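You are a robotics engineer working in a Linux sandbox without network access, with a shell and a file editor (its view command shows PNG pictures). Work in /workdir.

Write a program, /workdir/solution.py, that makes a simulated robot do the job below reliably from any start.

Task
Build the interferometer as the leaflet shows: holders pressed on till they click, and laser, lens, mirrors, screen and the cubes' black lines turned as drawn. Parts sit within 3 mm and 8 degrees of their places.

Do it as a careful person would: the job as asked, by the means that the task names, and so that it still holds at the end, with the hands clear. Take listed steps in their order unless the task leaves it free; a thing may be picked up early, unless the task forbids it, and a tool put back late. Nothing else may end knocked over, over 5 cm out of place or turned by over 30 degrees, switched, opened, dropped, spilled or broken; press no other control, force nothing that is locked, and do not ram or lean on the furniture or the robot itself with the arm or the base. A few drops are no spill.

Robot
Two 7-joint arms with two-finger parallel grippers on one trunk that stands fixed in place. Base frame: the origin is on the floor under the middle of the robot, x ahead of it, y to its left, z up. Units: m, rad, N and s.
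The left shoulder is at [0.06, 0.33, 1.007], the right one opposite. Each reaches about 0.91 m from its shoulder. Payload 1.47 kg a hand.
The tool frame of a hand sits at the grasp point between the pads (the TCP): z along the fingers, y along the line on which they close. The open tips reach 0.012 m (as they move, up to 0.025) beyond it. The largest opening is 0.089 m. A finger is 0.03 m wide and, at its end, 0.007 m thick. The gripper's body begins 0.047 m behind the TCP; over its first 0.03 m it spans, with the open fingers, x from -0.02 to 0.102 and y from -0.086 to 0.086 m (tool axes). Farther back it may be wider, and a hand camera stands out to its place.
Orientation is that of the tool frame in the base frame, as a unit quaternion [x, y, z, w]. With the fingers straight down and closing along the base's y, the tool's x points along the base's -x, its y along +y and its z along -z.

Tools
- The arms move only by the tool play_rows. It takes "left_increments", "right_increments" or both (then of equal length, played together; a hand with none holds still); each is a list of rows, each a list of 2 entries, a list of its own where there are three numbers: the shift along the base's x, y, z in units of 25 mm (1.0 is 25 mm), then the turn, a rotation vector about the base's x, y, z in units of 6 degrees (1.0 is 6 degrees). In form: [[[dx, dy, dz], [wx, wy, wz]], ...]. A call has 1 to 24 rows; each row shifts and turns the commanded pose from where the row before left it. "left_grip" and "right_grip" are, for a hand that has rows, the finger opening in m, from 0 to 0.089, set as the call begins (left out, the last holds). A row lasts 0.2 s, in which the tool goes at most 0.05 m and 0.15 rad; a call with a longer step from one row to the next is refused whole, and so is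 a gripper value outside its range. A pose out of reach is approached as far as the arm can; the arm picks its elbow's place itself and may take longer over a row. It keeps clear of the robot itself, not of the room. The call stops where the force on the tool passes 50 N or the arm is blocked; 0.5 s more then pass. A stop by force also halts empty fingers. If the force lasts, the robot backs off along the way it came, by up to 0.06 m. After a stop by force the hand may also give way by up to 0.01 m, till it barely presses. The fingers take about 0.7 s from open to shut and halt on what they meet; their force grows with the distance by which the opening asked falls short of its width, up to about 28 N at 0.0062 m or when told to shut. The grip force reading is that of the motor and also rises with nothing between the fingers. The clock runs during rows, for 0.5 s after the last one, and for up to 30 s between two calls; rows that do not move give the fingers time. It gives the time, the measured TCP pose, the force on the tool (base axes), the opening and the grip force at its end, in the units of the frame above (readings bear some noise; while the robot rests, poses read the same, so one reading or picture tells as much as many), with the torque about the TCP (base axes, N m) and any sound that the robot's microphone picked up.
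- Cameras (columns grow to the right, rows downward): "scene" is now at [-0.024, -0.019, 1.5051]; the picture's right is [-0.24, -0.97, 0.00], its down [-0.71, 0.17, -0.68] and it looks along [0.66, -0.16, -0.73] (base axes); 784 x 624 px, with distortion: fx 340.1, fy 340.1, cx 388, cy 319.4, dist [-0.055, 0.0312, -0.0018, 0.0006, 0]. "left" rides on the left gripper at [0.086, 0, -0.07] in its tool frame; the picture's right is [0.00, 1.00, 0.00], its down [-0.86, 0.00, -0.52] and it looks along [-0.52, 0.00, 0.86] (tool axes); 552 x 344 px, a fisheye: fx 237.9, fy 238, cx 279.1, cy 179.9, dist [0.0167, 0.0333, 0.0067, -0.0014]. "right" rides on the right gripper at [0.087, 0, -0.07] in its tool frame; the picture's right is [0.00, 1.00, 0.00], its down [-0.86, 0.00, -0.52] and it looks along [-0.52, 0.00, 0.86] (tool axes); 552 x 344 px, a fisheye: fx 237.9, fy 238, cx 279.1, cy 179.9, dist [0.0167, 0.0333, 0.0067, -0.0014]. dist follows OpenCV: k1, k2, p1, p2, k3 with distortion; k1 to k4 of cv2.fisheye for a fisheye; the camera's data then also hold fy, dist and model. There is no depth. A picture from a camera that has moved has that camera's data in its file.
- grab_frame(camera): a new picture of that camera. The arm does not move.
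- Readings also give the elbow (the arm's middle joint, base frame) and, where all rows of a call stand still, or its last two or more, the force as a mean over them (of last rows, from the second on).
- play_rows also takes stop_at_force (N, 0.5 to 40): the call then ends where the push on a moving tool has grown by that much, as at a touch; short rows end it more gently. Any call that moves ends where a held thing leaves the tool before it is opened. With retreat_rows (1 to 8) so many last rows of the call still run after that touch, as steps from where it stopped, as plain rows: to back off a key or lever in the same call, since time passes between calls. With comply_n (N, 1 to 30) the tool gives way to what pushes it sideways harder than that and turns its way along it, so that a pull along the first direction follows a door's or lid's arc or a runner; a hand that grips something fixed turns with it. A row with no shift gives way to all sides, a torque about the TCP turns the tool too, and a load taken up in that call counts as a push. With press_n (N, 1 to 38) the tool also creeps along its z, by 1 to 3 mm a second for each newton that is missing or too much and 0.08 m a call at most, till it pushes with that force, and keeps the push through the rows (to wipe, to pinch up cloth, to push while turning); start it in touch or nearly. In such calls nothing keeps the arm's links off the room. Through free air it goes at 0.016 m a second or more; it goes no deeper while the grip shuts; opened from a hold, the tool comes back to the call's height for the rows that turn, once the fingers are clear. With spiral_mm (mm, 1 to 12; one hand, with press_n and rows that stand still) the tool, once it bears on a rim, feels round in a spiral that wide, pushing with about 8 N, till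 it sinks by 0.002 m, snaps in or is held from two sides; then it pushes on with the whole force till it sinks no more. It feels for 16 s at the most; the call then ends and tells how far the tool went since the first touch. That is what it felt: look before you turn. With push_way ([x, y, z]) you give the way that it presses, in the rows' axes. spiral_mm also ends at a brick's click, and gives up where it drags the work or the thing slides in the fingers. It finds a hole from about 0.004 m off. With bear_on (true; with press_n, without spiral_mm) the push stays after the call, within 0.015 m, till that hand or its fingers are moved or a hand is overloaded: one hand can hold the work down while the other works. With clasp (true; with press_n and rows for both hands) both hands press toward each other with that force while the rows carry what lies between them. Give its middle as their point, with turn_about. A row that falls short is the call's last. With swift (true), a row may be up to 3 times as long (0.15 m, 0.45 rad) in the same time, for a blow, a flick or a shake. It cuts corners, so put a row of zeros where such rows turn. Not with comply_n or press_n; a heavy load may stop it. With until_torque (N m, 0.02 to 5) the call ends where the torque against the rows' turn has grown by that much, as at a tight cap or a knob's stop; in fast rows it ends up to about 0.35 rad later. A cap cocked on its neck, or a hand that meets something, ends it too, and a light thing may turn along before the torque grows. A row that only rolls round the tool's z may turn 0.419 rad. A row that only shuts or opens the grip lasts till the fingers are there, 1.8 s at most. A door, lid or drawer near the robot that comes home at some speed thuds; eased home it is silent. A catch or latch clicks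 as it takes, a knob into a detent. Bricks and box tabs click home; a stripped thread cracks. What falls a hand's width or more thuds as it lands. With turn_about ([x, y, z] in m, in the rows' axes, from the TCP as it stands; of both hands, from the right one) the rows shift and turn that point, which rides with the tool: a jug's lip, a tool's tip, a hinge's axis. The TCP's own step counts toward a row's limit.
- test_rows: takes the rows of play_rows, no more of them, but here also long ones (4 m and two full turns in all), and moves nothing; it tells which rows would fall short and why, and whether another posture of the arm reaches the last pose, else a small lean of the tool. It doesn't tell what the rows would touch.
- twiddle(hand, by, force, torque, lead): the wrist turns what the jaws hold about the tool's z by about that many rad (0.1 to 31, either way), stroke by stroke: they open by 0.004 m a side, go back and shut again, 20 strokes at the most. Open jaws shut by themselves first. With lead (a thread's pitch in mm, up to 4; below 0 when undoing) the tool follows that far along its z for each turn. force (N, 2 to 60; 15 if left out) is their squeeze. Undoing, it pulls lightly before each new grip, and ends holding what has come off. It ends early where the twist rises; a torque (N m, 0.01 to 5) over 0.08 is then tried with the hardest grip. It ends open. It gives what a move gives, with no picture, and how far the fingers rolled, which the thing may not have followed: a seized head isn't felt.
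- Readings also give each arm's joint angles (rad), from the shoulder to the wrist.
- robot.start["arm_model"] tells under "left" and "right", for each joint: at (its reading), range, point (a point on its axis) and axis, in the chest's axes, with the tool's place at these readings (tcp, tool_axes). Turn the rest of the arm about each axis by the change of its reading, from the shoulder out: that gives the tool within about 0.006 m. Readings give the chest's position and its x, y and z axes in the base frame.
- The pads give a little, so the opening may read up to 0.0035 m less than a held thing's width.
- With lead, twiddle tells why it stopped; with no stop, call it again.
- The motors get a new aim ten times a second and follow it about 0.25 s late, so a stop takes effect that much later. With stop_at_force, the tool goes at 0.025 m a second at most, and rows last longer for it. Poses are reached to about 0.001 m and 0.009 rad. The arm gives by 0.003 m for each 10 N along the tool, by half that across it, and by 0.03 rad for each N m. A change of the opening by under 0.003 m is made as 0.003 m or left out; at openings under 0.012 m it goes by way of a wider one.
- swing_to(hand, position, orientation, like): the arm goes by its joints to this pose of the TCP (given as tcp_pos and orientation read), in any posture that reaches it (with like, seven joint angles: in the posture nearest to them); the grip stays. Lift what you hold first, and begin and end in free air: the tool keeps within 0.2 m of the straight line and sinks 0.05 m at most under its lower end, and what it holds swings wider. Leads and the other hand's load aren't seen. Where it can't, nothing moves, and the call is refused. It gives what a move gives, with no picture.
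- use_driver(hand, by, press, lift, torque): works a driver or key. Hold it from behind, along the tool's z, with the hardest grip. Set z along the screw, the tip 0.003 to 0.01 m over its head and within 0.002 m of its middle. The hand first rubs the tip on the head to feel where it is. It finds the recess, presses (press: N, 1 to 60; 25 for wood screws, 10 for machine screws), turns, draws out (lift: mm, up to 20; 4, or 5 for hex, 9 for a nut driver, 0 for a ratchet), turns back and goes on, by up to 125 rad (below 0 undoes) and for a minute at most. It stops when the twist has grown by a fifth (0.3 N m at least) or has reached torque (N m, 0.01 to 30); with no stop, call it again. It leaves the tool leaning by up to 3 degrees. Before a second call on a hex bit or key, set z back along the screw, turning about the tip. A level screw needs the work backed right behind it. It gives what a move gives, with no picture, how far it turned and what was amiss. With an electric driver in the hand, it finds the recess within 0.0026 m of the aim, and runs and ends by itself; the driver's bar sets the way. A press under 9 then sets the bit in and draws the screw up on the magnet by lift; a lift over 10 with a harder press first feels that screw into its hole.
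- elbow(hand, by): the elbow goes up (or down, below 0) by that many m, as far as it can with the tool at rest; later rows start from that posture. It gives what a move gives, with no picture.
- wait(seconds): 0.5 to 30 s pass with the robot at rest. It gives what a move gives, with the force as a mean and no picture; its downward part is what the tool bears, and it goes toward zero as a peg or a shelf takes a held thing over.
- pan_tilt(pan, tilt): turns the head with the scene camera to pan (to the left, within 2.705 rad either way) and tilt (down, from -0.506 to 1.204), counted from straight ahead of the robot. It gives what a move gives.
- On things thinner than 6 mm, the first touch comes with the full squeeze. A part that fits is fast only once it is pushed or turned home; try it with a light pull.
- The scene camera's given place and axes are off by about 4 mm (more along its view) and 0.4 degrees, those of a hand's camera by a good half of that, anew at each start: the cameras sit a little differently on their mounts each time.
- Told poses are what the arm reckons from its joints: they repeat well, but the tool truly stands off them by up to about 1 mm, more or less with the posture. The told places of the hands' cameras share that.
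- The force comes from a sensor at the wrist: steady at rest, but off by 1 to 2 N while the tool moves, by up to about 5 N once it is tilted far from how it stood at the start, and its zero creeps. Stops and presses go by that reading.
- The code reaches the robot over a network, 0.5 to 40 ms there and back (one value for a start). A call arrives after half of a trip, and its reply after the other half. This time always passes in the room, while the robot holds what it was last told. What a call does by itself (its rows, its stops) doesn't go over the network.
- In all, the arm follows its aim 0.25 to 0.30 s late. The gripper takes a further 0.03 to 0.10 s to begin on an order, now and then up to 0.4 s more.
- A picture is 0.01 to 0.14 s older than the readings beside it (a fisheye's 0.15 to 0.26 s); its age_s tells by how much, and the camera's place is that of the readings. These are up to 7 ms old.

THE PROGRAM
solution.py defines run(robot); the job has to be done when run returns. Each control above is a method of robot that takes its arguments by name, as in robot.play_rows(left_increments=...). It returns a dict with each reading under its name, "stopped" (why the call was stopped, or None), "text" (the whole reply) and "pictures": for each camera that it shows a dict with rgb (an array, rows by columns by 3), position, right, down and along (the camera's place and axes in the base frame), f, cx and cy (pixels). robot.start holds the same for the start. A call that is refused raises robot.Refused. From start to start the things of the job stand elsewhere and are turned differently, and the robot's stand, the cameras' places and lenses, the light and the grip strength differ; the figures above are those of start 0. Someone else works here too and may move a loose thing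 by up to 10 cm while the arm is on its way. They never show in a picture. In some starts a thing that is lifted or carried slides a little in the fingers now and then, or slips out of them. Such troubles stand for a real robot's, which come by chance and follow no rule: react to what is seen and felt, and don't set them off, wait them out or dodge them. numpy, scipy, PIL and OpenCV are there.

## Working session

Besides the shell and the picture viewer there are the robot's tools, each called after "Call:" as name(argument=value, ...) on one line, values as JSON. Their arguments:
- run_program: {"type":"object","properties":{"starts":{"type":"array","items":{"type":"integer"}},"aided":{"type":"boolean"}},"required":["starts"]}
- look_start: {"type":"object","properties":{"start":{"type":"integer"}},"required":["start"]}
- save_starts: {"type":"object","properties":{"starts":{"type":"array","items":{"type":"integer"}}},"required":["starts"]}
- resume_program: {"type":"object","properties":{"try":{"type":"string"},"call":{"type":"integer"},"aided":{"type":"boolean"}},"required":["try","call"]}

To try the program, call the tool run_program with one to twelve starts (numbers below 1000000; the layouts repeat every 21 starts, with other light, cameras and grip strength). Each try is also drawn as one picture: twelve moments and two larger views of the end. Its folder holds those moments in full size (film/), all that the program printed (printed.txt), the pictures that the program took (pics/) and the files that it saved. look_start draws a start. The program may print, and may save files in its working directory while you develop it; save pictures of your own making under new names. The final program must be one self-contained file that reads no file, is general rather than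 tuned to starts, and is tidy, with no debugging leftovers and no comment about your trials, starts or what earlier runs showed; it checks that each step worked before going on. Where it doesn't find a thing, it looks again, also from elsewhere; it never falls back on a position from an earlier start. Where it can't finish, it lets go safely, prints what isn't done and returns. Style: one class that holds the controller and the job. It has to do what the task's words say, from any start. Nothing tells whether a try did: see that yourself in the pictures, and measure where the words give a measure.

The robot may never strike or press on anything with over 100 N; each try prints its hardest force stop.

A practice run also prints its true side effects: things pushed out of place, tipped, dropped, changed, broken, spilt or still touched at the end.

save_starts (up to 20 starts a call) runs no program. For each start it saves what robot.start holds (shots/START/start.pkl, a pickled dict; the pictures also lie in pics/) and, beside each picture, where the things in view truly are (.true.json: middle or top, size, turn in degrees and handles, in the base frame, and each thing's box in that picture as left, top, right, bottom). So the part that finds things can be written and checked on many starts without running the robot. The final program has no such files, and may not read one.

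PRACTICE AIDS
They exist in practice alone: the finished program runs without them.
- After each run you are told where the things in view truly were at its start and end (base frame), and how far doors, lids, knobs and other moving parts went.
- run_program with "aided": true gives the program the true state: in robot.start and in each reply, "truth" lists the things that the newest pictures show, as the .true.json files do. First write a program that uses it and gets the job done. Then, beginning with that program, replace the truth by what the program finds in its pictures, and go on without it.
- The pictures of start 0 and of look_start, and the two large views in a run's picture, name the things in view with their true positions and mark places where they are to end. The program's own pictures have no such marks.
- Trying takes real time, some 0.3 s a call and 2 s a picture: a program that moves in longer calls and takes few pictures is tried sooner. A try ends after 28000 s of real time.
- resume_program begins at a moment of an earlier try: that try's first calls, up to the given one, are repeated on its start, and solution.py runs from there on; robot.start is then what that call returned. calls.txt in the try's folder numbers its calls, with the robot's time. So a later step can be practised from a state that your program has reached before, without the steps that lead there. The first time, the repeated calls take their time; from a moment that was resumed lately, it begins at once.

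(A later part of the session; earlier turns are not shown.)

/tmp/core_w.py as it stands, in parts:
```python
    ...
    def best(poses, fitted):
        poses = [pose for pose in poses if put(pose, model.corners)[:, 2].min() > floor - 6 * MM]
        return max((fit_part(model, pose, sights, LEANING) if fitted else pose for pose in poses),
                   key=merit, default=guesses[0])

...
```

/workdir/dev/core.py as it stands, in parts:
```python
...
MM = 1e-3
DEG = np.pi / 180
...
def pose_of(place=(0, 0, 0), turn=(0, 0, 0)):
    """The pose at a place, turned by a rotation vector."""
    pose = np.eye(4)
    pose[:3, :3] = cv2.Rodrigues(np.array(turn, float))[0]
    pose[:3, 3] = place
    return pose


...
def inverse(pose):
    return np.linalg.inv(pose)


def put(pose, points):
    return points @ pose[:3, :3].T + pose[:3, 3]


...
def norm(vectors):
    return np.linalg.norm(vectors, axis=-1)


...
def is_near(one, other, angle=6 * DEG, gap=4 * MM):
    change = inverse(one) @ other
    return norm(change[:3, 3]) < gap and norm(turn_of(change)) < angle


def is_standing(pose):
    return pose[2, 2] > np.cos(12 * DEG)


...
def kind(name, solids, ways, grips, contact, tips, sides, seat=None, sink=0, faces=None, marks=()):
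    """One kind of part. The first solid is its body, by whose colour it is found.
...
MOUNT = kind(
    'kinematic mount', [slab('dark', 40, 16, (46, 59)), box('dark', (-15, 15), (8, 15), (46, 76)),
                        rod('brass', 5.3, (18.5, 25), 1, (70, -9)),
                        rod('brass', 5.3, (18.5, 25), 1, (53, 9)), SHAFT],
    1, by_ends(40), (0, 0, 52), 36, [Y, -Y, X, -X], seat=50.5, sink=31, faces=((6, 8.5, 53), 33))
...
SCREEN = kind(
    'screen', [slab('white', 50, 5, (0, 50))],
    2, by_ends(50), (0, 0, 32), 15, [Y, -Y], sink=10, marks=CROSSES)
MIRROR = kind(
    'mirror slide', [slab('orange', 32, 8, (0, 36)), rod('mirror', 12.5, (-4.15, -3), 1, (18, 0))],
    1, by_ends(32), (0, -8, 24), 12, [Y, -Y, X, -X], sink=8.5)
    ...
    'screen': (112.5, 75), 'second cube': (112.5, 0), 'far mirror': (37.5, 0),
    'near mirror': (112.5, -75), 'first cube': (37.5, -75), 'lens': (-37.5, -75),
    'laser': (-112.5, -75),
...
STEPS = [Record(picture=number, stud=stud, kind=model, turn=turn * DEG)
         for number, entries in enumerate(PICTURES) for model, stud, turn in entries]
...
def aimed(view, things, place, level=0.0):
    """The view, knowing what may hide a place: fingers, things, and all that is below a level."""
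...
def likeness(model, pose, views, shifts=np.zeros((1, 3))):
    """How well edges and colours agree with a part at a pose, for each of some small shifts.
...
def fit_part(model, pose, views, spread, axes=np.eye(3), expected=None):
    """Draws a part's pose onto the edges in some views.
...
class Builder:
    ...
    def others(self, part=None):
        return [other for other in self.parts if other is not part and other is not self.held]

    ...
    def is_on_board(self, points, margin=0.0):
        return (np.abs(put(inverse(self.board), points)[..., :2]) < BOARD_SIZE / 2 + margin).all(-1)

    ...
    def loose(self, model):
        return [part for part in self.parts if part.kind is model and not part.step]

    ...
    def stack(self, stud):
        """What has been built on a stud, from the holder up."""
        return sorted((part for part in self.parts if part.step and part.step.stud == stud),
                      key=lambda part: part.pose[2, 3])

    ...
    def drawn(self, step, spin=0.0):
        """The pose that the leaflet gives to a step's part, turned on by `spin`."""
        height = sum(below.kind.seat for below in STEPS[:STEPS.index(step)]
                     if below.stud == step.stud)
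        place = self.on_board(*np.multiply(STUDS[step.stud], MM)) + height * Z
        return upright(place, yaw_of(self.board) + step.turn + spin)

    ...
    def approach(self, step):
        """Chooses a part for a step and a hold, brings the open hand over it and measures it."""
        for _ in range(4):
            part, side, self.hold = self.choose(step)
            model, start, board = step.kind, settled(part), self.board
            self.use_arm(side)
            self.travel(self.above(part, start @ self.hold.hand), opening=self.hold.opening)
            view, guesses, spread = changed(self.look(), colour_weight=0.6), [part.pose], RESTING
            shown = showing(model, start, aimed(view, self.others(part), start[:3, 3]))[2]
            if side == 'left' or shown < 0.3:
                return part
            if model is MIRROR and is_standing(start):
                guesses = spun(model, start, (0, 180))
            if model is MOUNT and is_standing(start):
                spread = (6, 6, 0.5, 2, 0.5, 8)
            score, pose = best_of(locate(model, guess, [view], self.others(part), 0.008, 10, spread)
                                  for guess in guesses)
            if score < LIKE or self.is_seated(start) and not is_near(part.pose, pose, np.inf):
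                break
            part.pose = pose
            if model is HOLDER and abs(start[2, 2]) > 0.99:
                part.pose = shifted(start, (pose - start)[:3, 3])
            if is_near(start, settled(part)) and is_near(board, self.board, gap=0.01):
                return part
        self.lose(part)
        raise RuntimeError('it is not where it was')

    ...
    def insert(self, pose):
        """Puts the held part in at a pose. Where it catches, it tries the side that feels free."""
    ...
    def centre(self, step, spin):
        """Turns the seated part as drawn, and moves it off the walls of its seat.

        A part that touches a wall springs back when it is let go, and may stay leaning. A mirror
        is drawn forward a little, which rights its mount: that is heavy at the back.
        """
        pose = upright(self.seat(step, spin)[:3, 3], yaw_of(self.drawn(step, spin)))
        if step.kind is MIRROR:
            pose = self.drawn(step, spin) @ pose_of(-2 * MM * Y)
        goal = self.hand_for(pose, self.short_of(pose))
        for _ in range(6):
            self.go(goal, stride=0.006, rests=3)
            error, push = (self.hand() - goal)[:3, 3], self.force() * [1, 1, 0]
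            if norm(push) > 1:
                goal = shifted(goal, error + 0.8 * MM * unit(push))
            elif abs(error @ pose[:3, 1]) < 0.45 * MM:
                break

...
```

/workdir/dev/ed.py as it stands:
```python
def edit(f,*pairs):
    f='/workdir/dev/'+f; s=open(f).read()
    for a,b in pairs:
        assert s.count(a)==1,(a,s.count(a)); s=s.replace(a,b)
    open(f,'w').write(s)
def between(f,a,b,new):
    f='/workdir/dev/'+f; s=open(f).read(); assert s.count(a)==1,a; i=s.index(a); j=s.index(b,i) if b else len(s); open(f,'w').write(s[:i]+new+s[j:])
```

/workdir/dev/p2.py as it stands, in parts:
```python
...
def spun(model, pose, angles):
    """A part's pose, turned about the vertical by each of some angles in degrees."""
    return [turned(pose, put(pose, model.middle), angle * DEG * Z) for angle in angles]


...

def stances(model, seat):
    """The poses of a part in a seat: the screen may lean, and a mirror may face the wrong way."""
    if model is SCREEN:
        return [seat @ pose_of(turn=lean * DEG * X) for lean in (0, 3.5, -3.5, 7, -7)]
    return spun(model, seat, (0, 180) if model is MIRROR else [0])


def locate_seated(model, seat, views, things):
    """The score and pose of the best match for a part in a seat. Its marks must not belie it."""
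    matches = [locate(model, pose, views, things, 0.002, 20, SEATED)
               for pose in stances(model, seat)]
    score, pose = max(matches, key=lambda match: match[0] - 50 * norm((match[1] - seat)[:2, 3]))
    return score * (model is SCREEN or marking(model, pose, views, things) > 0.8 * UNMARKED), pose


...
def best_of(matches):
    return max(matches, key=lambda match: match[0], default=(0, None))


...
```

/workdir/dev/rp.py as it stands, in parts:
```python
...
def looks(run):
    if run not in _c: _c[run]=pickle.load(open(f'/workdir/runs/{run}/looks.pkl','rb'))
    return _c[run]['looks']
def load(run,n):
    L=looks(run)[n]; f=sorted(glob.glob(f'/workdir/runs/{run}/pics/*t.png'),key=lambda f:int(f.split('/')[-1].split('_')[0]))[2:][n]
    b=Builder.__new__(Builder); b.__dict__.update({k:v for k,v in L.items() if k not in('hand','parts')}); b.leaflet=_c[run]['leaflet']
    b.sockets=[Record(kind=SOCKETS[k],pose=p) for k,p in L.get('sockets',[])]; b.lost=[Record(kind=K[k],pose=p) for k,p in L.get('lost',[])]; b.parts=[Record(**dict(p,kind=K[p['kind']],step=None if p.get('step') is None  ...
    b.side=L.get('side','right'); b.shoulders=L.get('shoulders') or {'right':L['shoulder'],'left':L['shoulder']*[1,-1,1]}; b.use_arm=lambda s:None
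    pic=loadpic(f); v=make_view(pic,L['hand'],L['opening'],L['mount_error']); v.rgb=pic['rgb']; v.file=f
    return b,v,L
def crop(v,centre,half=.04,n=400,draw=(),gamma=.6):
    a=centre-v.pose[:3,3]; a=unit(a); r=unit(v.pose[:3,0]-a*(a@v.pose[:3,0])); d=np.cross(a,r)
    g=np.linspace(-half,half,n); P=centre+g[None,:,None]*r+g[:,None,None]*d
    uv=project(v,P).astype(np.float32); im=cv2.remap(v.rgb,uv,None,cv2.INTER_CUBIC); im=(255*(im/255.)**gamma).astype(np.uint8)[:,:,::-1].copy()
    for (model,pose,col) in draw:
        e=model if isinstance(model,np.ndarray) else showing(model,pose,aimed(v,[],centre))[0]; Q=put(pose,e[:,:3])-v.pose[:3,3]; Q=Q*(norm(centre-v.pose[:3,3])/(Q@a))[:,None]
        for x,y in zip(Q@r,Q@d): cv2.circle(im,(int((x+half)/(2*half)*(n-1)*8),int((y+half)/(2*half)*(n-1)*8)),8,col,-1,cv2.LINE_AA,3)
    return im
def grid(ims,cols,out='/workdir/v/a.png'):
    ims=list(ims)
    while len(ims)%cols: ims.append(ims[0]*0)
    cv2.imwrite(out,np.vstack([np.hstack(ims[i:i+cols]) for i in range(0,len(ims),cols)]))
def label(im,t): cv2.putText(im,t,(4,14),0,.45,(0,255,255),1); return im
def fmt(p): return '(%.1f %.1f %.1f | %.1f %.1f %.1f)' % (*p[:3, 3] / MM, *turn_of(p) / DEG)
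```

```bash
cd /workdir && awk '/^== kinematic mount@far/{p=1} /^== kinematic mount@near/{p=0} p' runs/037_start93/log.txt | sed 's/Q \[[^]]*\]//' | cut -c1-150; awk '/^== mirror slide@far/{n++} n==1' runs/037_start93/log.txt | sed 's/Q \[[^]]*\]//' | cut -c1-150
```

```text
== kinematic mount@far mirror
- approach
  #215 t408 19 [651.5 -20.6 862.7] e [98.7 320.5 -5.4] F [-0.1 0.3 -0.4] M [-0.04 0.00 0.01] w54.0      
  #216 look 38
    board (-0.1 -0.9 -0.2 | 0.1 -0.1 0.1)
    locate kinematic mount 0.66 (0.2 -1.9 -0.4 | -0.8 0.2 0.6)
    plan lean 0 width 40.0 cost 0.1 
- take
  #217 t411 13 [651.7 -20.8 804.1] e [-0.0 -0.3 -58.7] F [0.1 0.6 -0.1] M [-0.08 0.02 0.00] w54.0 T     
  #218 t413 3 [651.6 -20.7 804.2] e [0.9 -0.1 -0.2] F [-0.1 0.7 0.1] M [-0.03 0.02 0.00] w39.5      
- carry
  #219 t418 23 [625.9 -359.3 894.8] e [-24.8 -338.7 90.4] F [0.0 0.3 -1.2] M [-0.05 0.01 0.00] w39.5      
  #220 look 39
    board (-0.1 1.1 0.4 | -0.2 0.0 -0.1)
    grip change [0.1 -0.9 0.6] contact [-1.0 0.2 -0.2]
    locate holder 0.67 (0.5 0.3 0.5 | 0.2 -0.1 3.5)
- insert
  #221 t421 8 [626.8 -358.2 863.2] e [1.2 0.8 -31.6] F [0.2 0.5 -1.1] M [-0.05 0.04 0.01] w39.5 T     
  #222 t423 10 [626.3 -358.6 830.0] e [-0.6 -0.5 -33.6] F [-0.1 0.1 -1.3] M [-0.06 0.01 -0.01] w39.5 T  stopped in row 9 TOUCH   
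- centre
  #223 t425 4 [626.7 -358.4 830.5] e [0.4 0.2 0.5] F [-2.5 -0.5 -1.3] M [-0.06 0.12 -0.01] w39.5      
  #224 t426 4 [626.4 -358.5 830.3] e [-0.5 -0.3 0.1] F [-2.1 -1.2 -0.5] M [-0.09 0.11 0.00] w39.5      
  #225 t428 4 [626.2 -358.6 830.5] e [0.0 -0.0 0.1] F [-0.5 0.0 -1.0] M [-0.08 0.03 0.00] w39.5      
  #226 t429 4 [626.3 -358.6 830.1] e [0.3 0.2 -0.3] F [0.0 0.6 -1.2] M [-0.08 0.01 -0.01] w39.5      
  #227 t430 4 [626.3 -358.6 830.2] e [0.3 0.2 0.0] F [0.1 0.5 -1.3] M [-0.07 0.03 -0.01] w39.5      
  #228 t432 4 [626.0 -359.5 830.4] e [-0.0 -0.7 0.1] F [0.2 0.6 -1.1] M [-0.04 0.00 -0.01] w39.5      
- release
  #229 t433 3 [626.0 -359.5 830.4] e [0.1 -0.3 0.0] F [0.0 0.5 -0.3] M [-0.05 0.00 -0.01] w54.0      
  #230 t435 8 [626.0 -358.9 888.1] e [0.1 0.3 57.7] F [0.1 0.5 -0.5] M [-0.07 0.01 0.00] w54.0      
  #231 look 40
    board (0.0 -0.1 -0.1 | -0.0 -0.0 -0.0)
- check
    locate kinematic mount 0.65 (-0.0 0.2 -0.9 | -0.6 0.1 0.8)
== mirror slide@far mirror
- approach
  #305 t574 14 [524.5 -666.2 823.3] e [-155.9 -216.0 -86.9] F [0.1 0.5 -0.3] M [-0.07 0.01 0.00] w46.0      
  #306 look 56
    locate mirror slide 0.75 (-0.4 0.6 -0.1 | -0.0 -0.0 -1.3)
    locate mirror slide 0.37 (0.6 -6.8 -0.0 | 0.0 0.0 -0.3)
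    plan lean 0 width 32.0 cost 0.1 
- take
  #307 t577 10 [525.1 -665.4 781.4] e [0.6 0.8 -42.1] F [0.3 0.6 -0.1] M [-0.09 0.05 0.01] w46.0 T     
  #308 t579 3 [525.1 -665.4 781.6] e [-0.1 0.4 0.0] F [0.2 0.7 0.2] M [-0.09 0.05 0.01] w31.9      
- carry
  #309 t584 22 [620.2 -363.0 899.8] e [95.0 302.8 118.2] F [0.1 0.4 -0.7] M [-0.07 0.02 0.00] w31.9      
  #310 look 57
    board (0.2 -0.4 0.3 | -0.1 -0.1 0.0)
    grip change [0.0 -1.4 -0.0] contact [-1.2 -0.0 -0.2]
    locate kinematic mount 0.62 (-0.2 -0.8 -1.1 | -0.2 -0.1 0.3)
- insert
  #311 t586 8 [619.9 -363.1 868.3] e [-0.0 -0.0 -31.5] F [0.0 0.6 -0.5] M [-0.08 0.00 0.01] w31.9 T     
  #312 t588 6 [620.6 -363.2 862.1] e [0.6 -0.3 -6.5] F [-0.2 0.2 -0.3] M [-0.05 0.02 0.01] w31.9 T  stopped in row 4 TOUCH   
  #313 t589 3 [618.4 -362.4 856.8] e [-2.2 0.8 -5.3] F [0.1 0.3 -0.7] M [-0.04 0.01 0.00] w31.9      
  #314 t590 3 [619.1 -362.8 856.4] e [0.0 0.3 -0.7] F [0.1 0.5 -0.3] M [-0.09 -0.01 -0.01] w31.9 T  stopped in row 3 TOUCH   
- centre
  #315 t592 4 [617.7 -363.9 856.2] e [-1.4 -1.1 -0.2] F [0.2 0.6 -0.3] M [-0.07 0.00 0.01] w31.9      
- release
  #316 t593 3 [617.7 -363.9 856.2] e [0.0 0.0 -0.1] F [0.2 0.6 -0.2] M [-0.08 0.02 0.02] w46.0      
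  #317 t595 7 [617.6 -363.8 899.2] e [-0.1 0.1 42.9] F [0.0 0.6 -0.5] M [-0.07 -0.01 0.00] w46.0      
  #318 look 58
    board (0.1 -0.0 -0.1 | -0.0 -0.0 0.0)
- check
    locate mirror slide 0.51 (-0.0 5.9 -0.0 | -0.1 -0.0 -0.1)
    locate mirror slide 0.70 (-0.1 -6.1 0.3 | 0.1 0.0 -0.3)
  #319 t599 19 [608.1 -338.7 919.9] e [-9.5 25.2 20.8] F [0.0 0.5 -0.3] M [-0.08 0.00 0.00] w88.9      
  #320 look 59
    board (0.2 -0.3 -0.1 | 0.0 0.1 -0.0)
  #321 t603 12 [604.8 -403.9 942.3] e [-3.3 -65.3 22.3] F [0.2 0.7 -0.4] M [-0.07 0.03 -0.01] w88.9      
  #322 look 60
    board (-0.3 0.4 0.2 | 0.1 -0.0 0.0)
  #323 t605 10 [651.8 -351.7 919.7] e [46.8 51.9 -22.7] F [0.1 0.5 -0.4] M [-0.07 0.01 0.00] w88.9      
  #324 look 61
    board (0.0 -0.1 -0.1 | -0.0 0.0 -0.0)
  #325 t610 19 [621.9 -385.4 920.1] e [-29.8 -33.5 0.2] F [0.0 0.6 -0.5] M [-0.08 -0.01 -0.01] w88.9      
  #326 look 62
    board (0.1 0.5 -0.2 | 0.1 -0.1 -0.0)
    locate mirror slide 0.57 (-0.5 5.2 -0.0 | 0.1 0.1 0.0)
    locate mirror slide 0.55 (0.3 -5.1 -0.1 | 0.1 0.1 0.6)
!! ['mirror slide@far mirror', 'check'] it does not sit as drawn
- recover
  #327 t611 2 [621.9 -385.4 920.1] e [0.4 0.2 -0.0] F [0.0 0.5 -0.4] M [-0.06 0.01 0.00] w88.9      
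```

```bash
cd /workdir/dev && export OMP_NUM_THREADS=1 OPENBLAS_NUM_THREADS=1 && cat > t90.py <<'E'
from rp import *
run=sys.argv[1]; ims=[]; ims2=[]
for n in map(int,sys.argv[3:]):
    b,v,L=load(run,n)
    st=next(s for s in STEPS if s.kind is MIRROR and s.stud.startswith(sys.argv[2]))
    sm=next(s for s in STEPS if s.kind is MOUNT and s.stud==st.stud)
    g=b.drawn(st); c=put(g,MIRROR.middle)-0.01*Z
    ims.append(label(crop(v,c,.04,330),str(n)))
    ims2.append(crop(v,c,.04,330,draw=[(MIRROR,g,(0,255,0)),(MOUNT,b.drawn(sm),(255,255,0))]))
grid(ims+ims2,len(ims))
E
python3 t90.py 037_start93 far 58 59 60 61 62
```

```text
(no output)
```

View /workdir/v/a.png

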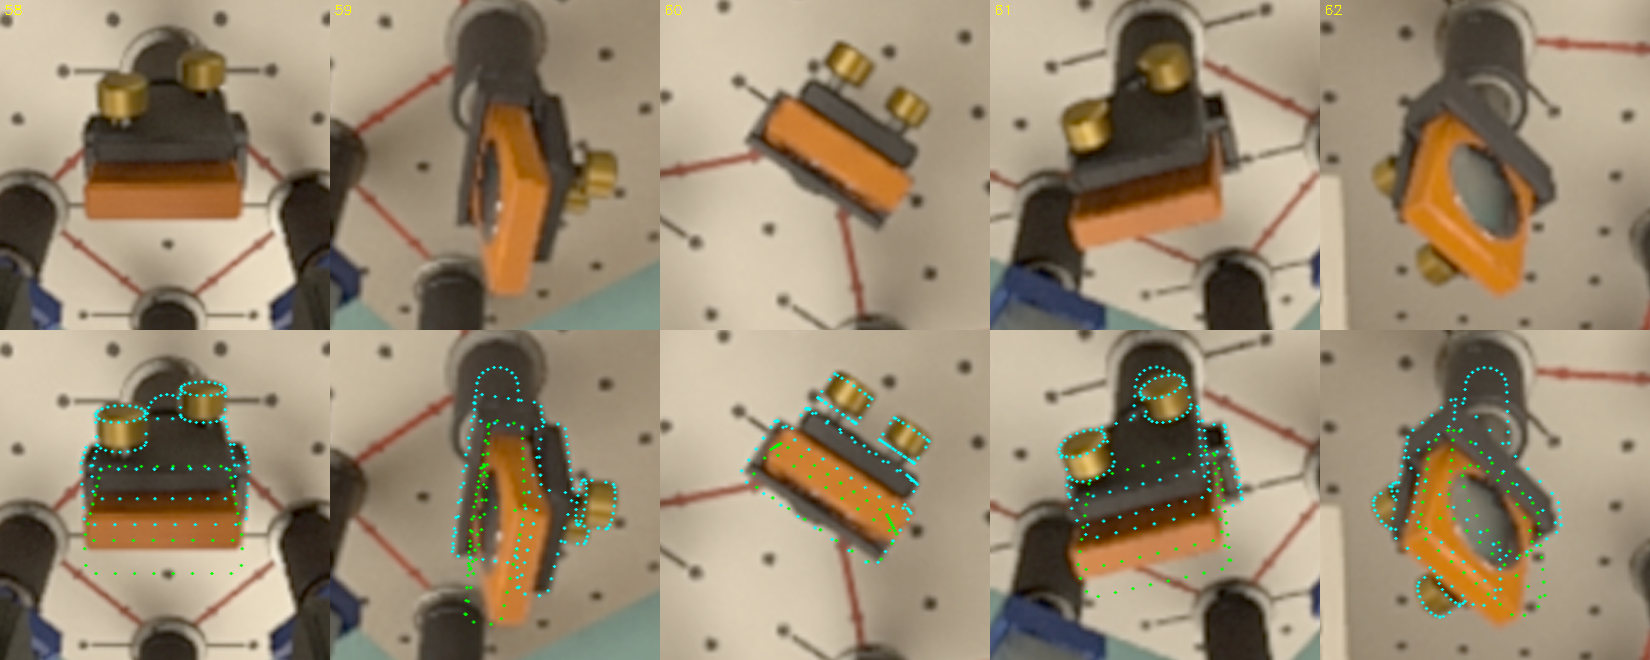

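```bash
cd /workdir && ls runs/037_start93; for r in runs/03[0-7]*; do grep -q 'drawn forward' $r/solution.py && echo -n "${r#runs/} "; done; echo; grep -l truly runs/037_start93/* 2>/dev/null; cat runs/037_start93/printed.txt | head
```

```text
calls.txt
film
film.png
log.txt
looks.pkl
pics
printed.txt
solution.py
034_start2220 035_start76 035_start77 035_start78 035_start79 035_start80 035_start81 035_start82 035_start84 036_start85 036_start86 036_start87 036_start88 036_start89 036_start90 036_start91 036_start92 037_start100 037_start101 037_start102 037_start103 037_start105 037_start93 037_start94 037_start95 037_start96 037_start97 037_start98 037_start99 
the mirror slide for the far mirror: it does not sit as drawn
the mirror slide for the far mirror: it is not where it was
the mirror slide for the far mirror: it does not sit as drawn
the mirror slide for the far mirror: it is not where it was
the mirror slide for the far mirror: it does not sit as drawn
real 1561 s, cpu 76 s, calls 459
```

```bash
cd /workdir && for r in runs/030* runs/031* runs/037*; do python3 dev/brief.py ${r#runs/} | grep '^mirrors' | sed "s/^/${r#runs/} /; s/mirrors@//; s/ A\.[^L]* L/ L/" | cut -c1-200; done
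```

```text
030_start14 farmir L0 S.59 P[0.1:-0 0.4:-1 12.6:-0T] C.69
030_start14 nearmi L0 S.57 P[-1.3:-1 11.9:-0T] C.80
030_start2117 farmir L2 S.59 P[10.8:1T] C.48(-1.9,-3.4,0.9|0.9)
030_start2117 nearmi L0 S.54 P[12.6:1T] C.75
030_start2139 farmir L0 S.62 P[12.4:1T] C.66(0.6,-0.8,-0.6|3.3)
030_start2139 nearmi L0 S.55 P[12.7:1T] C.81(1.0,2.5,-0.0|-0.2)
030_start2170 farmir L2 S.57 P[1.1:-0 8.4:0T 13.4:0 13.6:0T] C.60(-0.3,2.9,-0.7|1.1)
030_start2170 nearmi L0 S.56 P[13.5:1T] C.76(-0.2,2.2,0.0|0.3)
030_start2193 farmir L0 S.60 P[12.7:-0T] C.68(0.5,1.2,-0.3|3.8)
030_start2193 nearmi L0 S.57 P[12.3:-1T] C.77
030_start2216 farmir L0 S.62 P[7.1:-1T 11.5:-1 12.5:-1T] C.61(0.2,-0.6,-0.5|3.8)
030_start2216 nearmi L0 S.54 P[0.2:-1 13.5:0T] C.82
030_start2220 farmir L0 S.58 P[7.4:0T 12.3:-0 13.2:0T] C.74(-0.1,1.7,-1.0|-0.0)
030_start2220 nearmi L0 S.52(0.1,-2.3,0.3|0.4) P[-0.1:-0 0.0:-0 12.4:0T] C.77
030_start2222 farmir L3 S.64 P[8.1:1T 12.4:1 13.2:1T] C.72(0.1,3.3,0.3|0.3)
030_start2222 nearmi L0 S.56 P[-0.1:1 -0.1:0 12.7:1T] C.79
030_start60 farmir L0 S.61 P[12.8:1T] C.60(-0.4,1.6,-0.5|0.1)
030_start60 nearmi L0 S.59 P[13.0:1T] C.80(0.6,2.3,-0.2|0.9)
030_start64 farmir L0 S.65 P[7.3:-0T 11.7:-0 12.6:0T] C.66(-0.0,1.8,-0.6|0.9)
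030_start64 nearmi L0 S.53 P[13.1:0T] C.85
031_start2220 farmir L0 S.59 P[6.8:0T 11.3:0 12.6:0T] C.66(-0.0,1.5,-0.0|3.9)
031_start2220 nearmi L0 S.54 P[-0.5:0 12.2:1T] C.80(0.9,2.6,0.1|-0.1)
031_start64 farmir L0 S.65 P[11.3:0T] C.68(0.2,2.3,-0.4|-2.2)
031_start64 nearmi L0 S.56 P[-0.9:-0 12.1:1T] C.80(0.7,2.9,-0.4|0.0)
031_start67 farmir L0 S.62 P[12.4:0T] C.63(0.3,-0.3,-0.5|-3.7)
031_start67 nearmi L0 S.56 P[12.3:0T] C.79
031_start68 farmir L0 S.62 P[0.4:-0 7.0:0T 11.9:-0 13.0:0T] C.60(0.5,1.8,-0.3|-3.9)
031_start68 nearmi L0 S.53 P[-0.1:-1 12.8:0T] C.81
031_start69 farmir L0 S.59 P[13.0:0T] C.72(0.6,1.4,-0.5|3.2)
031_start69 nearmi L0 S.58 P[12.4:0T] C.77
031_start70 farmir L3 G(-0.6,0.4|-1.5) S.57 P[7.5:-0T 12.5:-0 12.8:0T] C.61(0.4,3.1,0.5|0.4)
031_start70 nearmi L0 S.55 P[-1.2:-0 12.0:1T] C.79(-0.3,2.8,0.3|0.3)
031_start71 farmir L3 G(-1.0,-0.1|-1.5) S.57 P[8.3:-0T 12.3:-0 13.4:1T] C.72
031_start71 nearmi L0 S.57 P[-0.1:-0 0.5:-0 13.4:0T] C.78(0.6,2.7,0.3|-0.3)
031_start72 farmir L0 S.58 P[12.6:1T] C.56(1.2,0.9,0.6|4.1)
031_start72 nearmi L0 S.53(0.5,-1.7,-0.0|0.4) P[6.2:1T 10.9:2 11.8:2T] C.76(0.8,4.8,0.3|-0.2) C.69(0.8,4.5,0.4|-0.4) !! it does not sit as drawn
031_start72 nearmi L30 S.59(0.9,1.6,-1.8|0.1) P[4.1:2T 4.2:10 4.4:18 4.3:2 0.0:1 -0.8:1 -0.9:1 12.4:2T] C.76(1.3,1.6,1.2|0.4)
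031_start73 farmir L0 S.54 P[12.2:0T] C.62
031_start73 nearmi L0 S.52(0.1,-2.9,0.3|-0.4) P[-1.0:-0 11.9:0T] C.82(0.1,2.2,-0.1|-0.2)
031_start74 farmir L0 S.62 P[12.2:0T] C.58(-0.1,1.6,-1.1|-1.0)
031_start74 nearmi L0 !! stopped in row 20 (right hand): the held thing left the too
031_start74 nearmi any.80 found at [556 -516 758] up [-0.01 -0.01 1.00] fi.81 fi.39 L5 G(-0.9,2.6|-1.3) S.52 P[-0.3:0 11.5:1T] C.80(0.4,2.0,-0.5|1.6)
031_start75 farmir L0 S.57 P[12.1:0T] C.64(0.7,1.9,-0.1|2.3)
031_start75 nearmi L0 S.56 P[0.0:0 12.9:0T] C.77(0.1,2.5,0.2|-0.2)
037_start100 farmir L0 S.63 P[6.7:1T 10.9:0 12.5:1T] C.55 C.57(-1.0,-5.4,-3.0|-5.3)
037_start100 nearmi L0 G(-0.9,2.1|-1.1) S.60 P[12.9:2T] C.78 C.39
037_start101 farmir L0 S.64 P[6.4:0T 11.7:0 12.0:0T] C.74 C.40(0.4,-4.7,-0.7|6.7)
037_start101 nearmi L0 S.57 P[12.7:1T] C.78 C.58(0.4,-6.1,-1.4|-15.9)
037_start102 farmir L0 S.57 P[11.6:0T] C.70 C.37
037_start102 nearmi L0 G(-1.0,1.9|-0.7) S.55 P[-0.2:-0 13.6:1T] C.79 C.60(1.2,-7.4,0.1|6.2)
037_start103 farmir L0 S.55 P[8.3:1T 13.2:1 13.6:1T] C.36(0.2,3.0,0.9|-17.8) C.51(0.5,-5.8,-1.4|10.5) C.59(-0.1,6.3,-0.0|1.6) C.49(0.3,-6.2,0.1|4.2) !! it does not sit as drawn
037_start103 farmir L0 S.70(0.3,3.0,-0.1|-0.7) P[5.1:1T 5.2:8 5.4:14 5.2:1 -0.7:0 7.1:0T 9.7:3 10.2:2T] C.25(1.3,-5.4,0.7|7.8) C.73(0.1,-2.7,0.4|0.9) C.47(0.3,2.3,0.0|-0.3) C.64(-0.3,-2.4,0.2|-0.0) !!
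037_start103 farmir L2 S.57 P[-0.3:0 12.7:1T] C.70 C.38(-0.6,-1.4,-0.4|3.6)
037_start103 nearmi L0 S.55(0.3,-2.0,-1.2|0.2) P[0.0:1 0.3:0 -0.6:0 12.8:1T] C.78 C.38
037_start105 farmir L13 S.59 P[12.7:1T] C.64 C.35
037_start105 nearmi L0 G(-0.7,0.1|-1.5) S.57 P[12.7:1T] C.78 C.57(-1.1,-7.2,-0.9|-12.7)
037_start93 farmir L0 S.62 P[6.2:-0T 11.5:-1 11.9:-0T] C.51(-0.0,5.9,-0.0|-0.1) C.70(-0.1,-6.1,0.3|-0.3) C.57(-0.5,5.2,-0.0|0.0) C.55(0.3,-5.1,-0.1|0.6) !! it does not sit as drawn
037_start93 farmir A.61 A.66 A.59(0.9,-7.6,0.0|-0.9) A.55 !! it is not where it was
037_start93 farmir any.57 found at [630 -356 838] up [-0.00 -0.00 1.00] fi.66 fi.64 L0 S.59 P[-0.1:-0 0.0:-0 5.6:-0T 5.7:7 5.8:14 5.7:1 0.0:-0 5.6:-0T 5.8:7 5.8:13 5.8:0 -0.2:-1 0.2:-1 12.8:-0T] C.44(
037_start93 farmir A.55(-0.2,-1.0,-0.2|2.6) A.56(-0.1,-6.7,0.0|-0.2) !! it is not where it was
037_start93 nearmi any.63 found at [622 -362 838] up [-0.00 0.02 1.00] fi.73 fi.60 L2 S.58 P[-0.3:-0 -1.7:-1 -0.2:-0 11.2:0T] C.71(-0.7,0.6,0.3|2.9) C.39(-3.0,-0.2,-0.3|-1.0)
037_start93 farmir L0 S.59(-0.3,-5.0,-0.6|-0.1) S.55 P[11.9:0T] C.55(-0.3,-4.5,0.1|-5.7) C.60(-1.0,-2.0,-0.5|-7.0) C.66(-0.7,-3.7,0.5|0.2) C.48(0.3,3.7,0.3|-0.3) !! it does not sit as drawn
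037_start93 farmir L0 G(0.1,1.9|0.6) S.61 P[-0.9:-1 13.0:0T] C.68(1.0,-2.6,-0.1|3.3) C.61(-0.4,-3.9,-0.9|8.1)
037_start94 farmir L0 S.66 P[-0.3:0 7.2:0T 12.0:0 12.7:1T] C.49(0.2,0.2,-0.6|10.3) C.50(1.2,-5.4,-0.7|-8.9) C.68 C.42
037_start94 nearmi L0 S.55 P[12.5:1T] C.79 C.54(0.7,-5.7,-0.7|-12.2)
037_start95 farmir L0 G(-0.7,4.2|-1.5) S.55 P[7.5:-1T 12.2:-1 12.6:-0T] C.66(-0.1,-0.4,-1.6|1.4) C.51(-0.4,-5.2,-0.7|-6.4)
037_start95 nearmi L0 S.56 P[12.7:-1T] C.78 C.62(-0.5,-5.8,-0.1|0.4)
037_start96 farmir L0 S.60 P[12.7:-1T] C.63(0.1,-0.4,0.0|3.2) C.35
037_start96 nearmi L0 S.52 P[12.9:-0T] C.78(-0.1,4.8,-2.0|0.2) C.76(-0.1,-5.3,-1.1|0.3) C.59(-0.3,5.8,-0.4|1.0) C.51(0.8,-6.0,-0.4|-0.4) !! it does not sit as drawn
037_start96 nearmi L0 G(0.0,5.0|0.4) S.59 P[0.0:-1 10.9:-1T] C.45(-0.5,6.5,-0.8|5.2) C.23(0.8,-3.4,-0.4|7.5) C.15(-1.0,2.9,0.0|-10.0) C.11(0.0,-2.4,0.0|-20.0) !! it does not sit as drawn
037_start96 nearmi any.65 found at [552 -424 844] up [0.00 -0.50 0.86] fi.62 L12 STOPOVER right w32 [520 -550 740] up [0.0 0.0 1.0] SET_DOWN
037_start96 nearmi any.71 found at [520 -550 758] up [0.00 -0.00 1.00] fi.76 fi.43(-0.3,3.4,-0.2|-15.9) L0 S.65 P[-0.1:-1 12.6:-1T] C.73 C.34(-3.3,-0.6,1.1|1.1)
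037_start97 farmir L2 S.63 P[13.0:0T] C.70 C.33(-0.1,0.2,-0.5|2.6)
037_start97 nearmi L0 S.52 P[-0.3:-0 -0.4:-0 10.8:-0T] C.81 C.57(-0.2,-5.9,-1.7|-17.5)
037_start98 farmir L0 S.57 P[12.3:0T] C.65 C.51(-1.3,-5.3,-0.7|-6.1)
037_start98 nearmi L0 G(-0.5,-1.9|-3.6) S.52 P[-1.0:-0 10.0:0T 10.1:7] C.80 C.48
```

```bash
cd /workdir/dev && export OMP_NUM_THREADS=1 OPENBLAS_NUM_THREADS=1 && cat > t91.py <<'E'
from rp import *
import os
for run in sys.argv[1:]:
    run=os.path.basename(run); Ls=looks(run)
    ns=[i for i,L in enumerate(Ls) if L['step']=='inspect'][-3:]
    if not ns: continue
    b=load(run,ns[-1])[0]; views=[load(run,n)[1] for n in ns]; out=run.ljust(15)
    for stud in ('far mirror','near mirror'):
        h,mo,mi=b.stack(stud)
        for part,pt in ((mo,np.array([0,0,.055])),(mi,np.array([0,0,.018]))):
            g=b.drawn(part.step); best=[]
            vs=[aimed(v,b.others(part),put(g,part.kind.middle),g[2,3]+part.kind.sink) for v in views]
            for dy in (-2,0,2,4):
                p=fit_part(part.kind,g@pose_of(dy*MM*Y),vs,(3,3,1,3,3,4),expected=g@pose_of(dy*MM*Y))
                best.append((likeness(part.kind,p,vs)[0],p))
            s,p=best_of(best); d=inverse(g)@p
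            out+=' | %s %.2f y%5.1f lean%5.1f'%(part.kind.name[:3],s,put(d,pt)[1]/MM,np.degrees(d[1,2]))
        out+='   '
    print(out,flush=True)
E
(python3 t91.py ../runs/030* ../runs/031* > /tmp/a.txt &) ; python3 t91.py ../runs/037* ; sleep 12; cat /tmp/a.txt
```

```text
037_start100    | kin 0.54 y  0.2 lean  0.2 | mir 0.70 y  0.2 lean -0.1    | kin 0.45 y -0.1 lean -0.1 | mir 0.67 y -0.6 lean  1.3   
037_start101    | kin 0.51 y  0.9 lean -0.2 | mir 0.71 y  1.0 lean -0.5    | kin 0.40 y  0.0 lean -1.0 | mir 0.68 y -0.1 lean  1.8   
037_start102    | kin 0.48 y -0.1 lean  0.3 | mir 0.68 y  0.1 lean -0.6    | kin 0.40 y  0.3 lean -0.2 | mir 0.65 y  0.7 lean  1.3   
037_start103    | kin 0.47 y  1.3 lean  0.8 | mir 0.68 y  1.4 lean -0.1    | kin 0.39 y  0.6 lean -1.3 | mir 0.65 y  0.8 lean  0.6   
037_start105    | kin 0.50 y -0.4 lean  0.5 | mir 0.67 y -0.0 lean -1.1    | kin 0.44 y  0.8 lean -0.7 | mir 0.68 y  0.7 lean  1.5   
037_start93     | kin 0.48 y -1.6 lean -1.3 | mir 0.77 y -1.6 lean -1.6    | kin 0.38 y  0.5 lean -1.0 | mir 0.70 y  0.7 lean  1.5   
037_start94     | kin 0.49 y -0.4 lean -0.9 | mir 0.73 y -0.3 lean -0.8    | kin 0.41 y -0.2 lean -0.9 | mir 0.70 y -0.4 lean  1.5   
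037_start95     | kin 0.47 y  0.0 lean -0.5 | mir 0.72 y  0.2 lean -0.5    | kin 0.43 y -0.1 lean -1.1 | mir 0.67 y -0.3 lean  1.6   
037_start96     | kin 0.51 y  0.2 lean  0.1 | mir 0.71 y  0.2 lean -0.7    | kin 0.44 y  0.4 lean -0.6 | mir 0.67 y  0.2 lean  1.8   
037_start97     | kin 0.50 y  0.2 lean -0.8 | mir 0.72 y  0.1 lean -0.8    | kin 0.40 y -0.1 lean -0.4 | mir 0.64 y -0.4 lean  2.1   
037_start98     | kin 0.52 y  0.2 lean -0.2 | mir 0.71 y  0.3 lean -0.8    | kin 0.39 y  0.5 lean -1.0 | mir 0.69 y  0.8 lean  0.7   
030_start14     | kin 0.45 y -0.0 lean -0.1 | mir 0.69 y  0.7 lean -1.1    | kin 0.35 y  0.3 lean -1.3 | mir 0.67 y  0.6 lean -0.1   
030_start2117   | kin 0.45 y -2.2 lean -1.8 | mir 0.69 y -2.2 lean -2.4    | kin 0.40 y  0.0 lean -0.9 | mir 0.65 y  0.2 lean  0.8   
030_start2139   | kin 0.46 y -0.0 lean -0.4 | mir 0.71 y  0.1 lean -0.4    | kin 0.40 y  1.1 lean  0.4 | mir 0.66 y  1.9 lean  2.5   
030_start2170   | kin 0.44 y  1.8 lean  2.4 | mir 0.73 y  2.4 lean  1.0    | kin 0.40 y  1.4 lean -0.9 | mir 0.68 y  2.1 lean  2.3   
030_start2193   | kin 0.42 y  0.8 lean  0.5 | mir 0.71 y  1.4 lean -0.2    | kin 0.39 y  0.4 lean -1.5 | mir 0.68 y  0.9 lean -1.6   
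030_start2216   | kin 0.47 y  0.1 lean  0.1 | mir 0.71 y  0.4 lean -0.2    | kin 0.42 y -0.1 lean -0.4 | mir 0.62 y  0.2 lean  2.3   
030_start2220   | kin 0.47 y  1.5 lean  1.5 | mir 0.71 y  1.9 lean  0.8    | kin 0.38 y -0.3 lean -1.1 | mir 0.66 y -0.4 lean  0.6   
030_start2222   | kin 0.48 y  1.7 lean  2.3 | mir 0.68 y  2.5 lean  0.4    | kin 0.48 y -0.3 lean -0.3 | mir 0.68 y -0.1 lean  1.9   
030_start60     | kin 0.47 y  1.0 lean  1.3 | mir 0.73 y  1.5 lean  0.3    | kin 0.38 y  1.3 lean  0.7 | mir 0.66 y  2.0 lean  3.0   
030_start64     | kin 0.47 y  0.9 lean  1.0 | mir 0.69 y  1.7 lean -0.2    | kin 0.38 y -0.0 lean -0.1 | mir 0.64 y  0.4 lean  1.3   
031_start2220   | kin 0.47 y  0.7 lean  1.3 | mir 0.71 y  1.2 lean  0.6    | kin 0.37 y  1.4 lean -0.2 | mir 0.62 y  2.5 lean  1.3   
031_start64     | kin 0.50 y  1.7 lean  1.6 | mir 0.75 y  2.5 lean  1.2    | kin 0.41 y  1.7 lean  1.7 | mir 0.64 y  2.7 lean  3.7   
031_start67     | kin 0.49 y -0.4 lean -0.0 | mir 0.70 y  0.0 lean -0.6    | kin 0.43 y  0.6 lean -0.4 | mir 0.67 y  0.8 lean  1.3   
031_start68     | kin 0.50 y  1.2 lean  1.6 | mir 0.67 y  1.7 lean  1.0    | kin 0.41 y -0.1 lean -0.9 | mir 0.67 y  0.5 lean  1.1   
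031_start69     | kin 0.45 y  1.1 lean  1.0 | mir 0.70 y  1.8 lean  0.3    | kin 0.35 y  0.6 lean -0.2 | mir 0.66 y  0.5 lean  1.2   
031_start70     | kin 0.43 y  1.3 lean  1.7 | mir 0.74 y  1.8 lean  0.9    | kin 0.36 y  1.5 lean -0.3 | mir 0.68 y  2.5 lean  2.1   
031_start71     | kin 0.48 y -0.6 lean -0.6 | mir 0.72 y -0.2 lean -0.9    | kin 0.37 y  1.4 lean -0.0 | mir 0.62 y  2.4 lean  3.1   
031_start72     | kin 0.44 y -0.2 lean -0.4 | mir 0.71 y  0.2 lean -0.5    | kin 0.38 y  1.6 lean -0.0 | mir 0.64 y  1.7 lean  2.0   
031_start73     | kin 0.49 y  0.0 lean -0.2 | mir 0.70 y  0.4 lean -0.3    | kin 0.37 y  0.9 lean -0.1 | mir 0.62 y  1.8 lean  2.6   
031_start74     | kin 0.47 y  0.8 lean  1.6 | mir 0.71 y  1.5 lean  0.7    | kin 0.40 y  1.4 lean  0.1 | mir 0.64 y  2.1 lean  3.2   
031_start75     | kin 0.48 y  1.1 lean  1.5 | mir 0.71 y  1.6 lean  0.7    | kin 0.37 y  1.2 lean -0.0 | mir 0.66 y  2.1 lean  2.8   
```

```bash
cd /workdir && python3 - <<'E'
import sys; sys.path.insert(0,'dev')
from ed import *
between('p2.py','def stances(','def locate_seated(','''def stances(model, seat):
    """The poses of a part in a seat: a slide may lean, and a mirror may face the wrong way."""
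    leans = {SCREEN.name: (3.5, -3.5, 7, -7), MIRROR.name: (8, -8)}.get(model.name, ())
    return (spun(model, seat, (0, 180) if model is MIRROR else [0])
            + [seat @ pose_of(turn=lean * DEG * X) for lean in leans])


''')
edit('p3.py',("pose_of(-2 * MM * Y)","pose_of(-1.2 * MM * Y)"),
("""            if model is MIRROR and is_standing(start):
""","""            if model is MIRROR and is_standing(start) and not self.is_on_board(start[:3, 3]):
"""))
E
sh mk.sh; sed -n '/^def stances/,/^def locate_held/p' dev/core.py; cd dev; export OMP_NUM_THREADS=1 OPENBLAS_NUM_THREADS=1; cat > t92.py <<'E'
from rp import *
import os,re
for run in sys.argv[1:]:
    run=os.path.basename(run); Ls=looks(run)
    for n,L in enumerate(Ls):
        if L['step'].startswith('mirror') and L['phase']=='release':
            b,v,_=load(run,n); st=next(s for s in STEPS if s.kind.name+'@'+s.stud==L['step']); goal=b.drawn(st)
            part=min(b.loose(MIRROR),key=lambda p:norm((p.pose-goal)[:3,3])); top=pose_of(MIRROR.height*Z)
            sets=[[v]]
            if Ls[n+1]['phase']=='check': sets.append([load(run,n+i)[1] for i in range(1,5)])
            out='%s %d %s'%(run,n,st.stud[:4])
            for views in sets:
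                s,p=locate_seated(MIRROR,goal,views,b.others(part))
                out+='  %.2f %s %s'%(s,fmt(inverse(goal)@p),'ok' if is_near(goal@top,p@top,5*DEG) else 'BAD')
            print(out,flush=True)
E
python3 t92.py ../runs/037* ../runs/031_start7[0-2] ../runs/031_start64
```

```text
def stances(model, seat):
    """The poses of a part in a seat: a slide may lean, and a mirror may face the wrong way."""
    leans = {SCREEN.name: (3.5, -3.5, 7, -7), MIRROR.name: (8, -8)}.get(model.name, ())
    return (spun(model, seat, (0, 180) if model is MIRROR else [0])
            + [seat @ pose_of(turn=lean * DEG * X) for lean in leans])


def locate_seated(model, seat, views, things):
    """The score and pose of the best match for a part in a seat. Its marks must not belie it."""
    matches = [locate(model, pose, views, things, 0.002, 20, SEATED)
               for pose in stances(model, seat)]
    score, pose = max(matches, key=lambda match: match[0] - 50 * norm((match[1] - seat)[:2, 3]))
    return score * (model is SCREEN or marking(model, pose, views, things) > 0.8 * UNMARKED), pose


def locate_held(model, taken, width, view, caution):
037_start100 65 far   0.55 (-0.0 -0.5 -1.2 | 0.1 0.0 -1.4) okTraceback (most recent call last):
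  File "/workdir/dev/t92.py", line 10, in <module>
    if Ls[n+1]['phase']=='check': sets.append([load(run,n+i)[1] for i in range(1,5)])
                                               ~~~~^^^^^^^^^
  File "/workdir/dev/rp.py", line 10, in load
    L=looks(run)[n]; f=sorted(glob.glob(f'/workdir/runs/{run}/pics/*t.png'),key=lambda f:int(f.split('/')[-1].split('_')[0]))[2:][n]
      ~~~~~~~~~~^^^
IndexError: list index out of range
```

```bash
cd /workdir/dev; export OMP_NUM_THREADS=1 OPENBLAS_NUM_THREADS=1; sed -i "s/if Ls\[n+1\]\['phase'\]=='check':/if Ls[n+1]['phase']=='check' and Ls[n+1]['step']!='inspect':/" t92.py; python3 t92.py ../runs/037* ../runs/031_start7[0-2] ../runs/031_start64
```

```text
037_start100 65 far   0.55 (-0.0 -0.5 -1.2 | 0.1 0.0 -1.4) ok
037_start100 68 near  0.78 (0.6 0.4 0.6 | -0.0 0.1 0.1) ok
037_start101 67 far   0.74 (-0.2 0.7 -0.5 | 0.2 0.0 2.0) ok
037_start101 70 near  0.78 (0.0 -0.1 -0.4 | -0.0 0.1 -0.8) ok
037_start102 58 far   0.68 (0.3 0.3 -0.8 | 0.0 -0.1 -0.3) ok
037_start102 61 near  0.80 (-0.2 0.9 0.1 | -0.0 0.1 -2.4) ok
037_start103 58 far   0.75 (0.6 1.3 -0.4 | -7.9 -0.1 1.8) BAD  0.67 (0.0 1.2 0.1 | -8.0 0.2 -0.2) BAD
037_start103 69 far   0.74 (-0.3 2.6 0.1 | -0.1 0.0 -179.0) BAD  0.64 (0.1 2.6 -0.3 | 0.1 -0.1 -179.7) BAD
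037_start103 76 far   0.68 (0.5 2.3 -0.3 | 0.1 -0.0 0.0) ok
037_start103 79 near  0.79 (0.1 -0.1 -0.6 | 0.1 -0.1 -0.8) ok
037_start105 96 far   0.64 (-0.1 -0.2 -0.3 | 0.0 0.0 -0.1) ok
037_start105 99 near  0.77 (0.5 0.4 -0.5 | 0.0 0.0 0.6) ok
037_start93 58 far   0.81 (0.1 0.6 -0.5 | -7.9 -0.1 0.2) BAD  0.63 (0.0 0.6 0.1 | -7.7 0.0 0.6) BAD
037_start93 73 far   0.53 (0.6 -0.4 0.4 | 8.1 -0.3 -1.0) BAD  0.62 (0.2 -0.0 0.6 | 7.7 0.0 -0.3) BAD
037_start93 85 near  0.70 (-0.4 0.5 0.2 | 0.0 0.0 3.1) ok
037_start93 89 far   0.57 (-0.5 0.8 0.5 | 8.2 0.2 2.4) BAD  0.66 (-0.3 1.1 0.3 | 7.9 0.1 0.4) BAD
037_start93 96 far   0.67 (0.4 2.4 0.2 | 8.1 -0.0 0.4) BAD
037_start94 107 far   0.48 (0.0 0.4 -0.9 | -0.0 0.0 11.9) BAD  0.68 (0.0 -0.2 -0.2 | 0.2 0.2 0.3) ok
037_start94 114 near  0.78 (0.2 -0.2 0.6 | -0.1 0.0 -0.1) ok
037_start95 87 far   0.63 (-0.2 0.9 -0.3 | 0.0 0.1 -0.7) ok
037_start95 90 near  0.78 (0.2 -0.5 -0.3 | -0.1 0.0 0.1) ok
037_start96 76 far   0.63 (0.2 -0.5 0.1 | 0.1 0.1 3.2) ok
037_start96 79 near  0.84 (0.2 0.5 -0.7 | -8.0 -0.1 0.8) BAD  0.67 (0.0 0.9 0.3 | -8.3 -0.1 0.9) BAD
037_start96 86 near  0.57 (-1.3 4.4 -0.3 | -8.0 0.7 -7.8) BAD  0.15 (-0.0 2.5 0.0 | 0.0 0.0 -10.0) BAD
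037_start96 103 near  0.72 (0.3 1.2 -0.2 | 0.0 0.1 1.4) ok
037_start97 77 far   0.68 (0.7 0.1 -0.5 | 0.1 -0.0 2.3) ok
037_start97 80 near  0.81 (0.5 -0.7 -0.3 | 0.0 0.0 -0.3) ok
037_start98 67 far   0.64 (0.7 0.4 0.0 | 0.1 -0.1 -0.8) ok
037_start98 70 near  0.81 (0.2 0.5 -0.2 | 0.1 -0.0 0.1) ok
031_start70 67 far   0.71 (0.1 -2.2 -0.5 | -8.0 -0.0 0.1) BAD
031_start70 70 near  0.77 (0.0 -2.2 0.5 | -8.0 -0.0 0.1) BAD
031_start71 58 far   0.73 (-0.1 0.4 -0.3 | 0.1 0.1 -1.5) ok
031_start71 61 near  0.78 (0.7 -2.6 0.2 | -7.9 0.0 -0.6) BAD
031_start72 58 far   0.59 (0.2 0.7 -0.7 | 0.1 -0.0 0.6) ok
031_start72 61 near  0.75 (1.0 -0.4 -0.1 | -7.9 0.0 -0.1) BAD  0.60 (1.2 0.3 0.5 | -7.6 -0.2 0.1) BAD
031_start72 69 near  0.75 (-0.3 1.3 0.6 | -0.0 0.0 0.4) ok
031_start64 60 far   0.72 (-0.1 -2.7 -0.8 | -8.0 0.2 -2.0) BAD
031_start64 63 near  0.78 (0.5 -1.9 -0.2 | -7.9 -0.1 1.0) BAD
```

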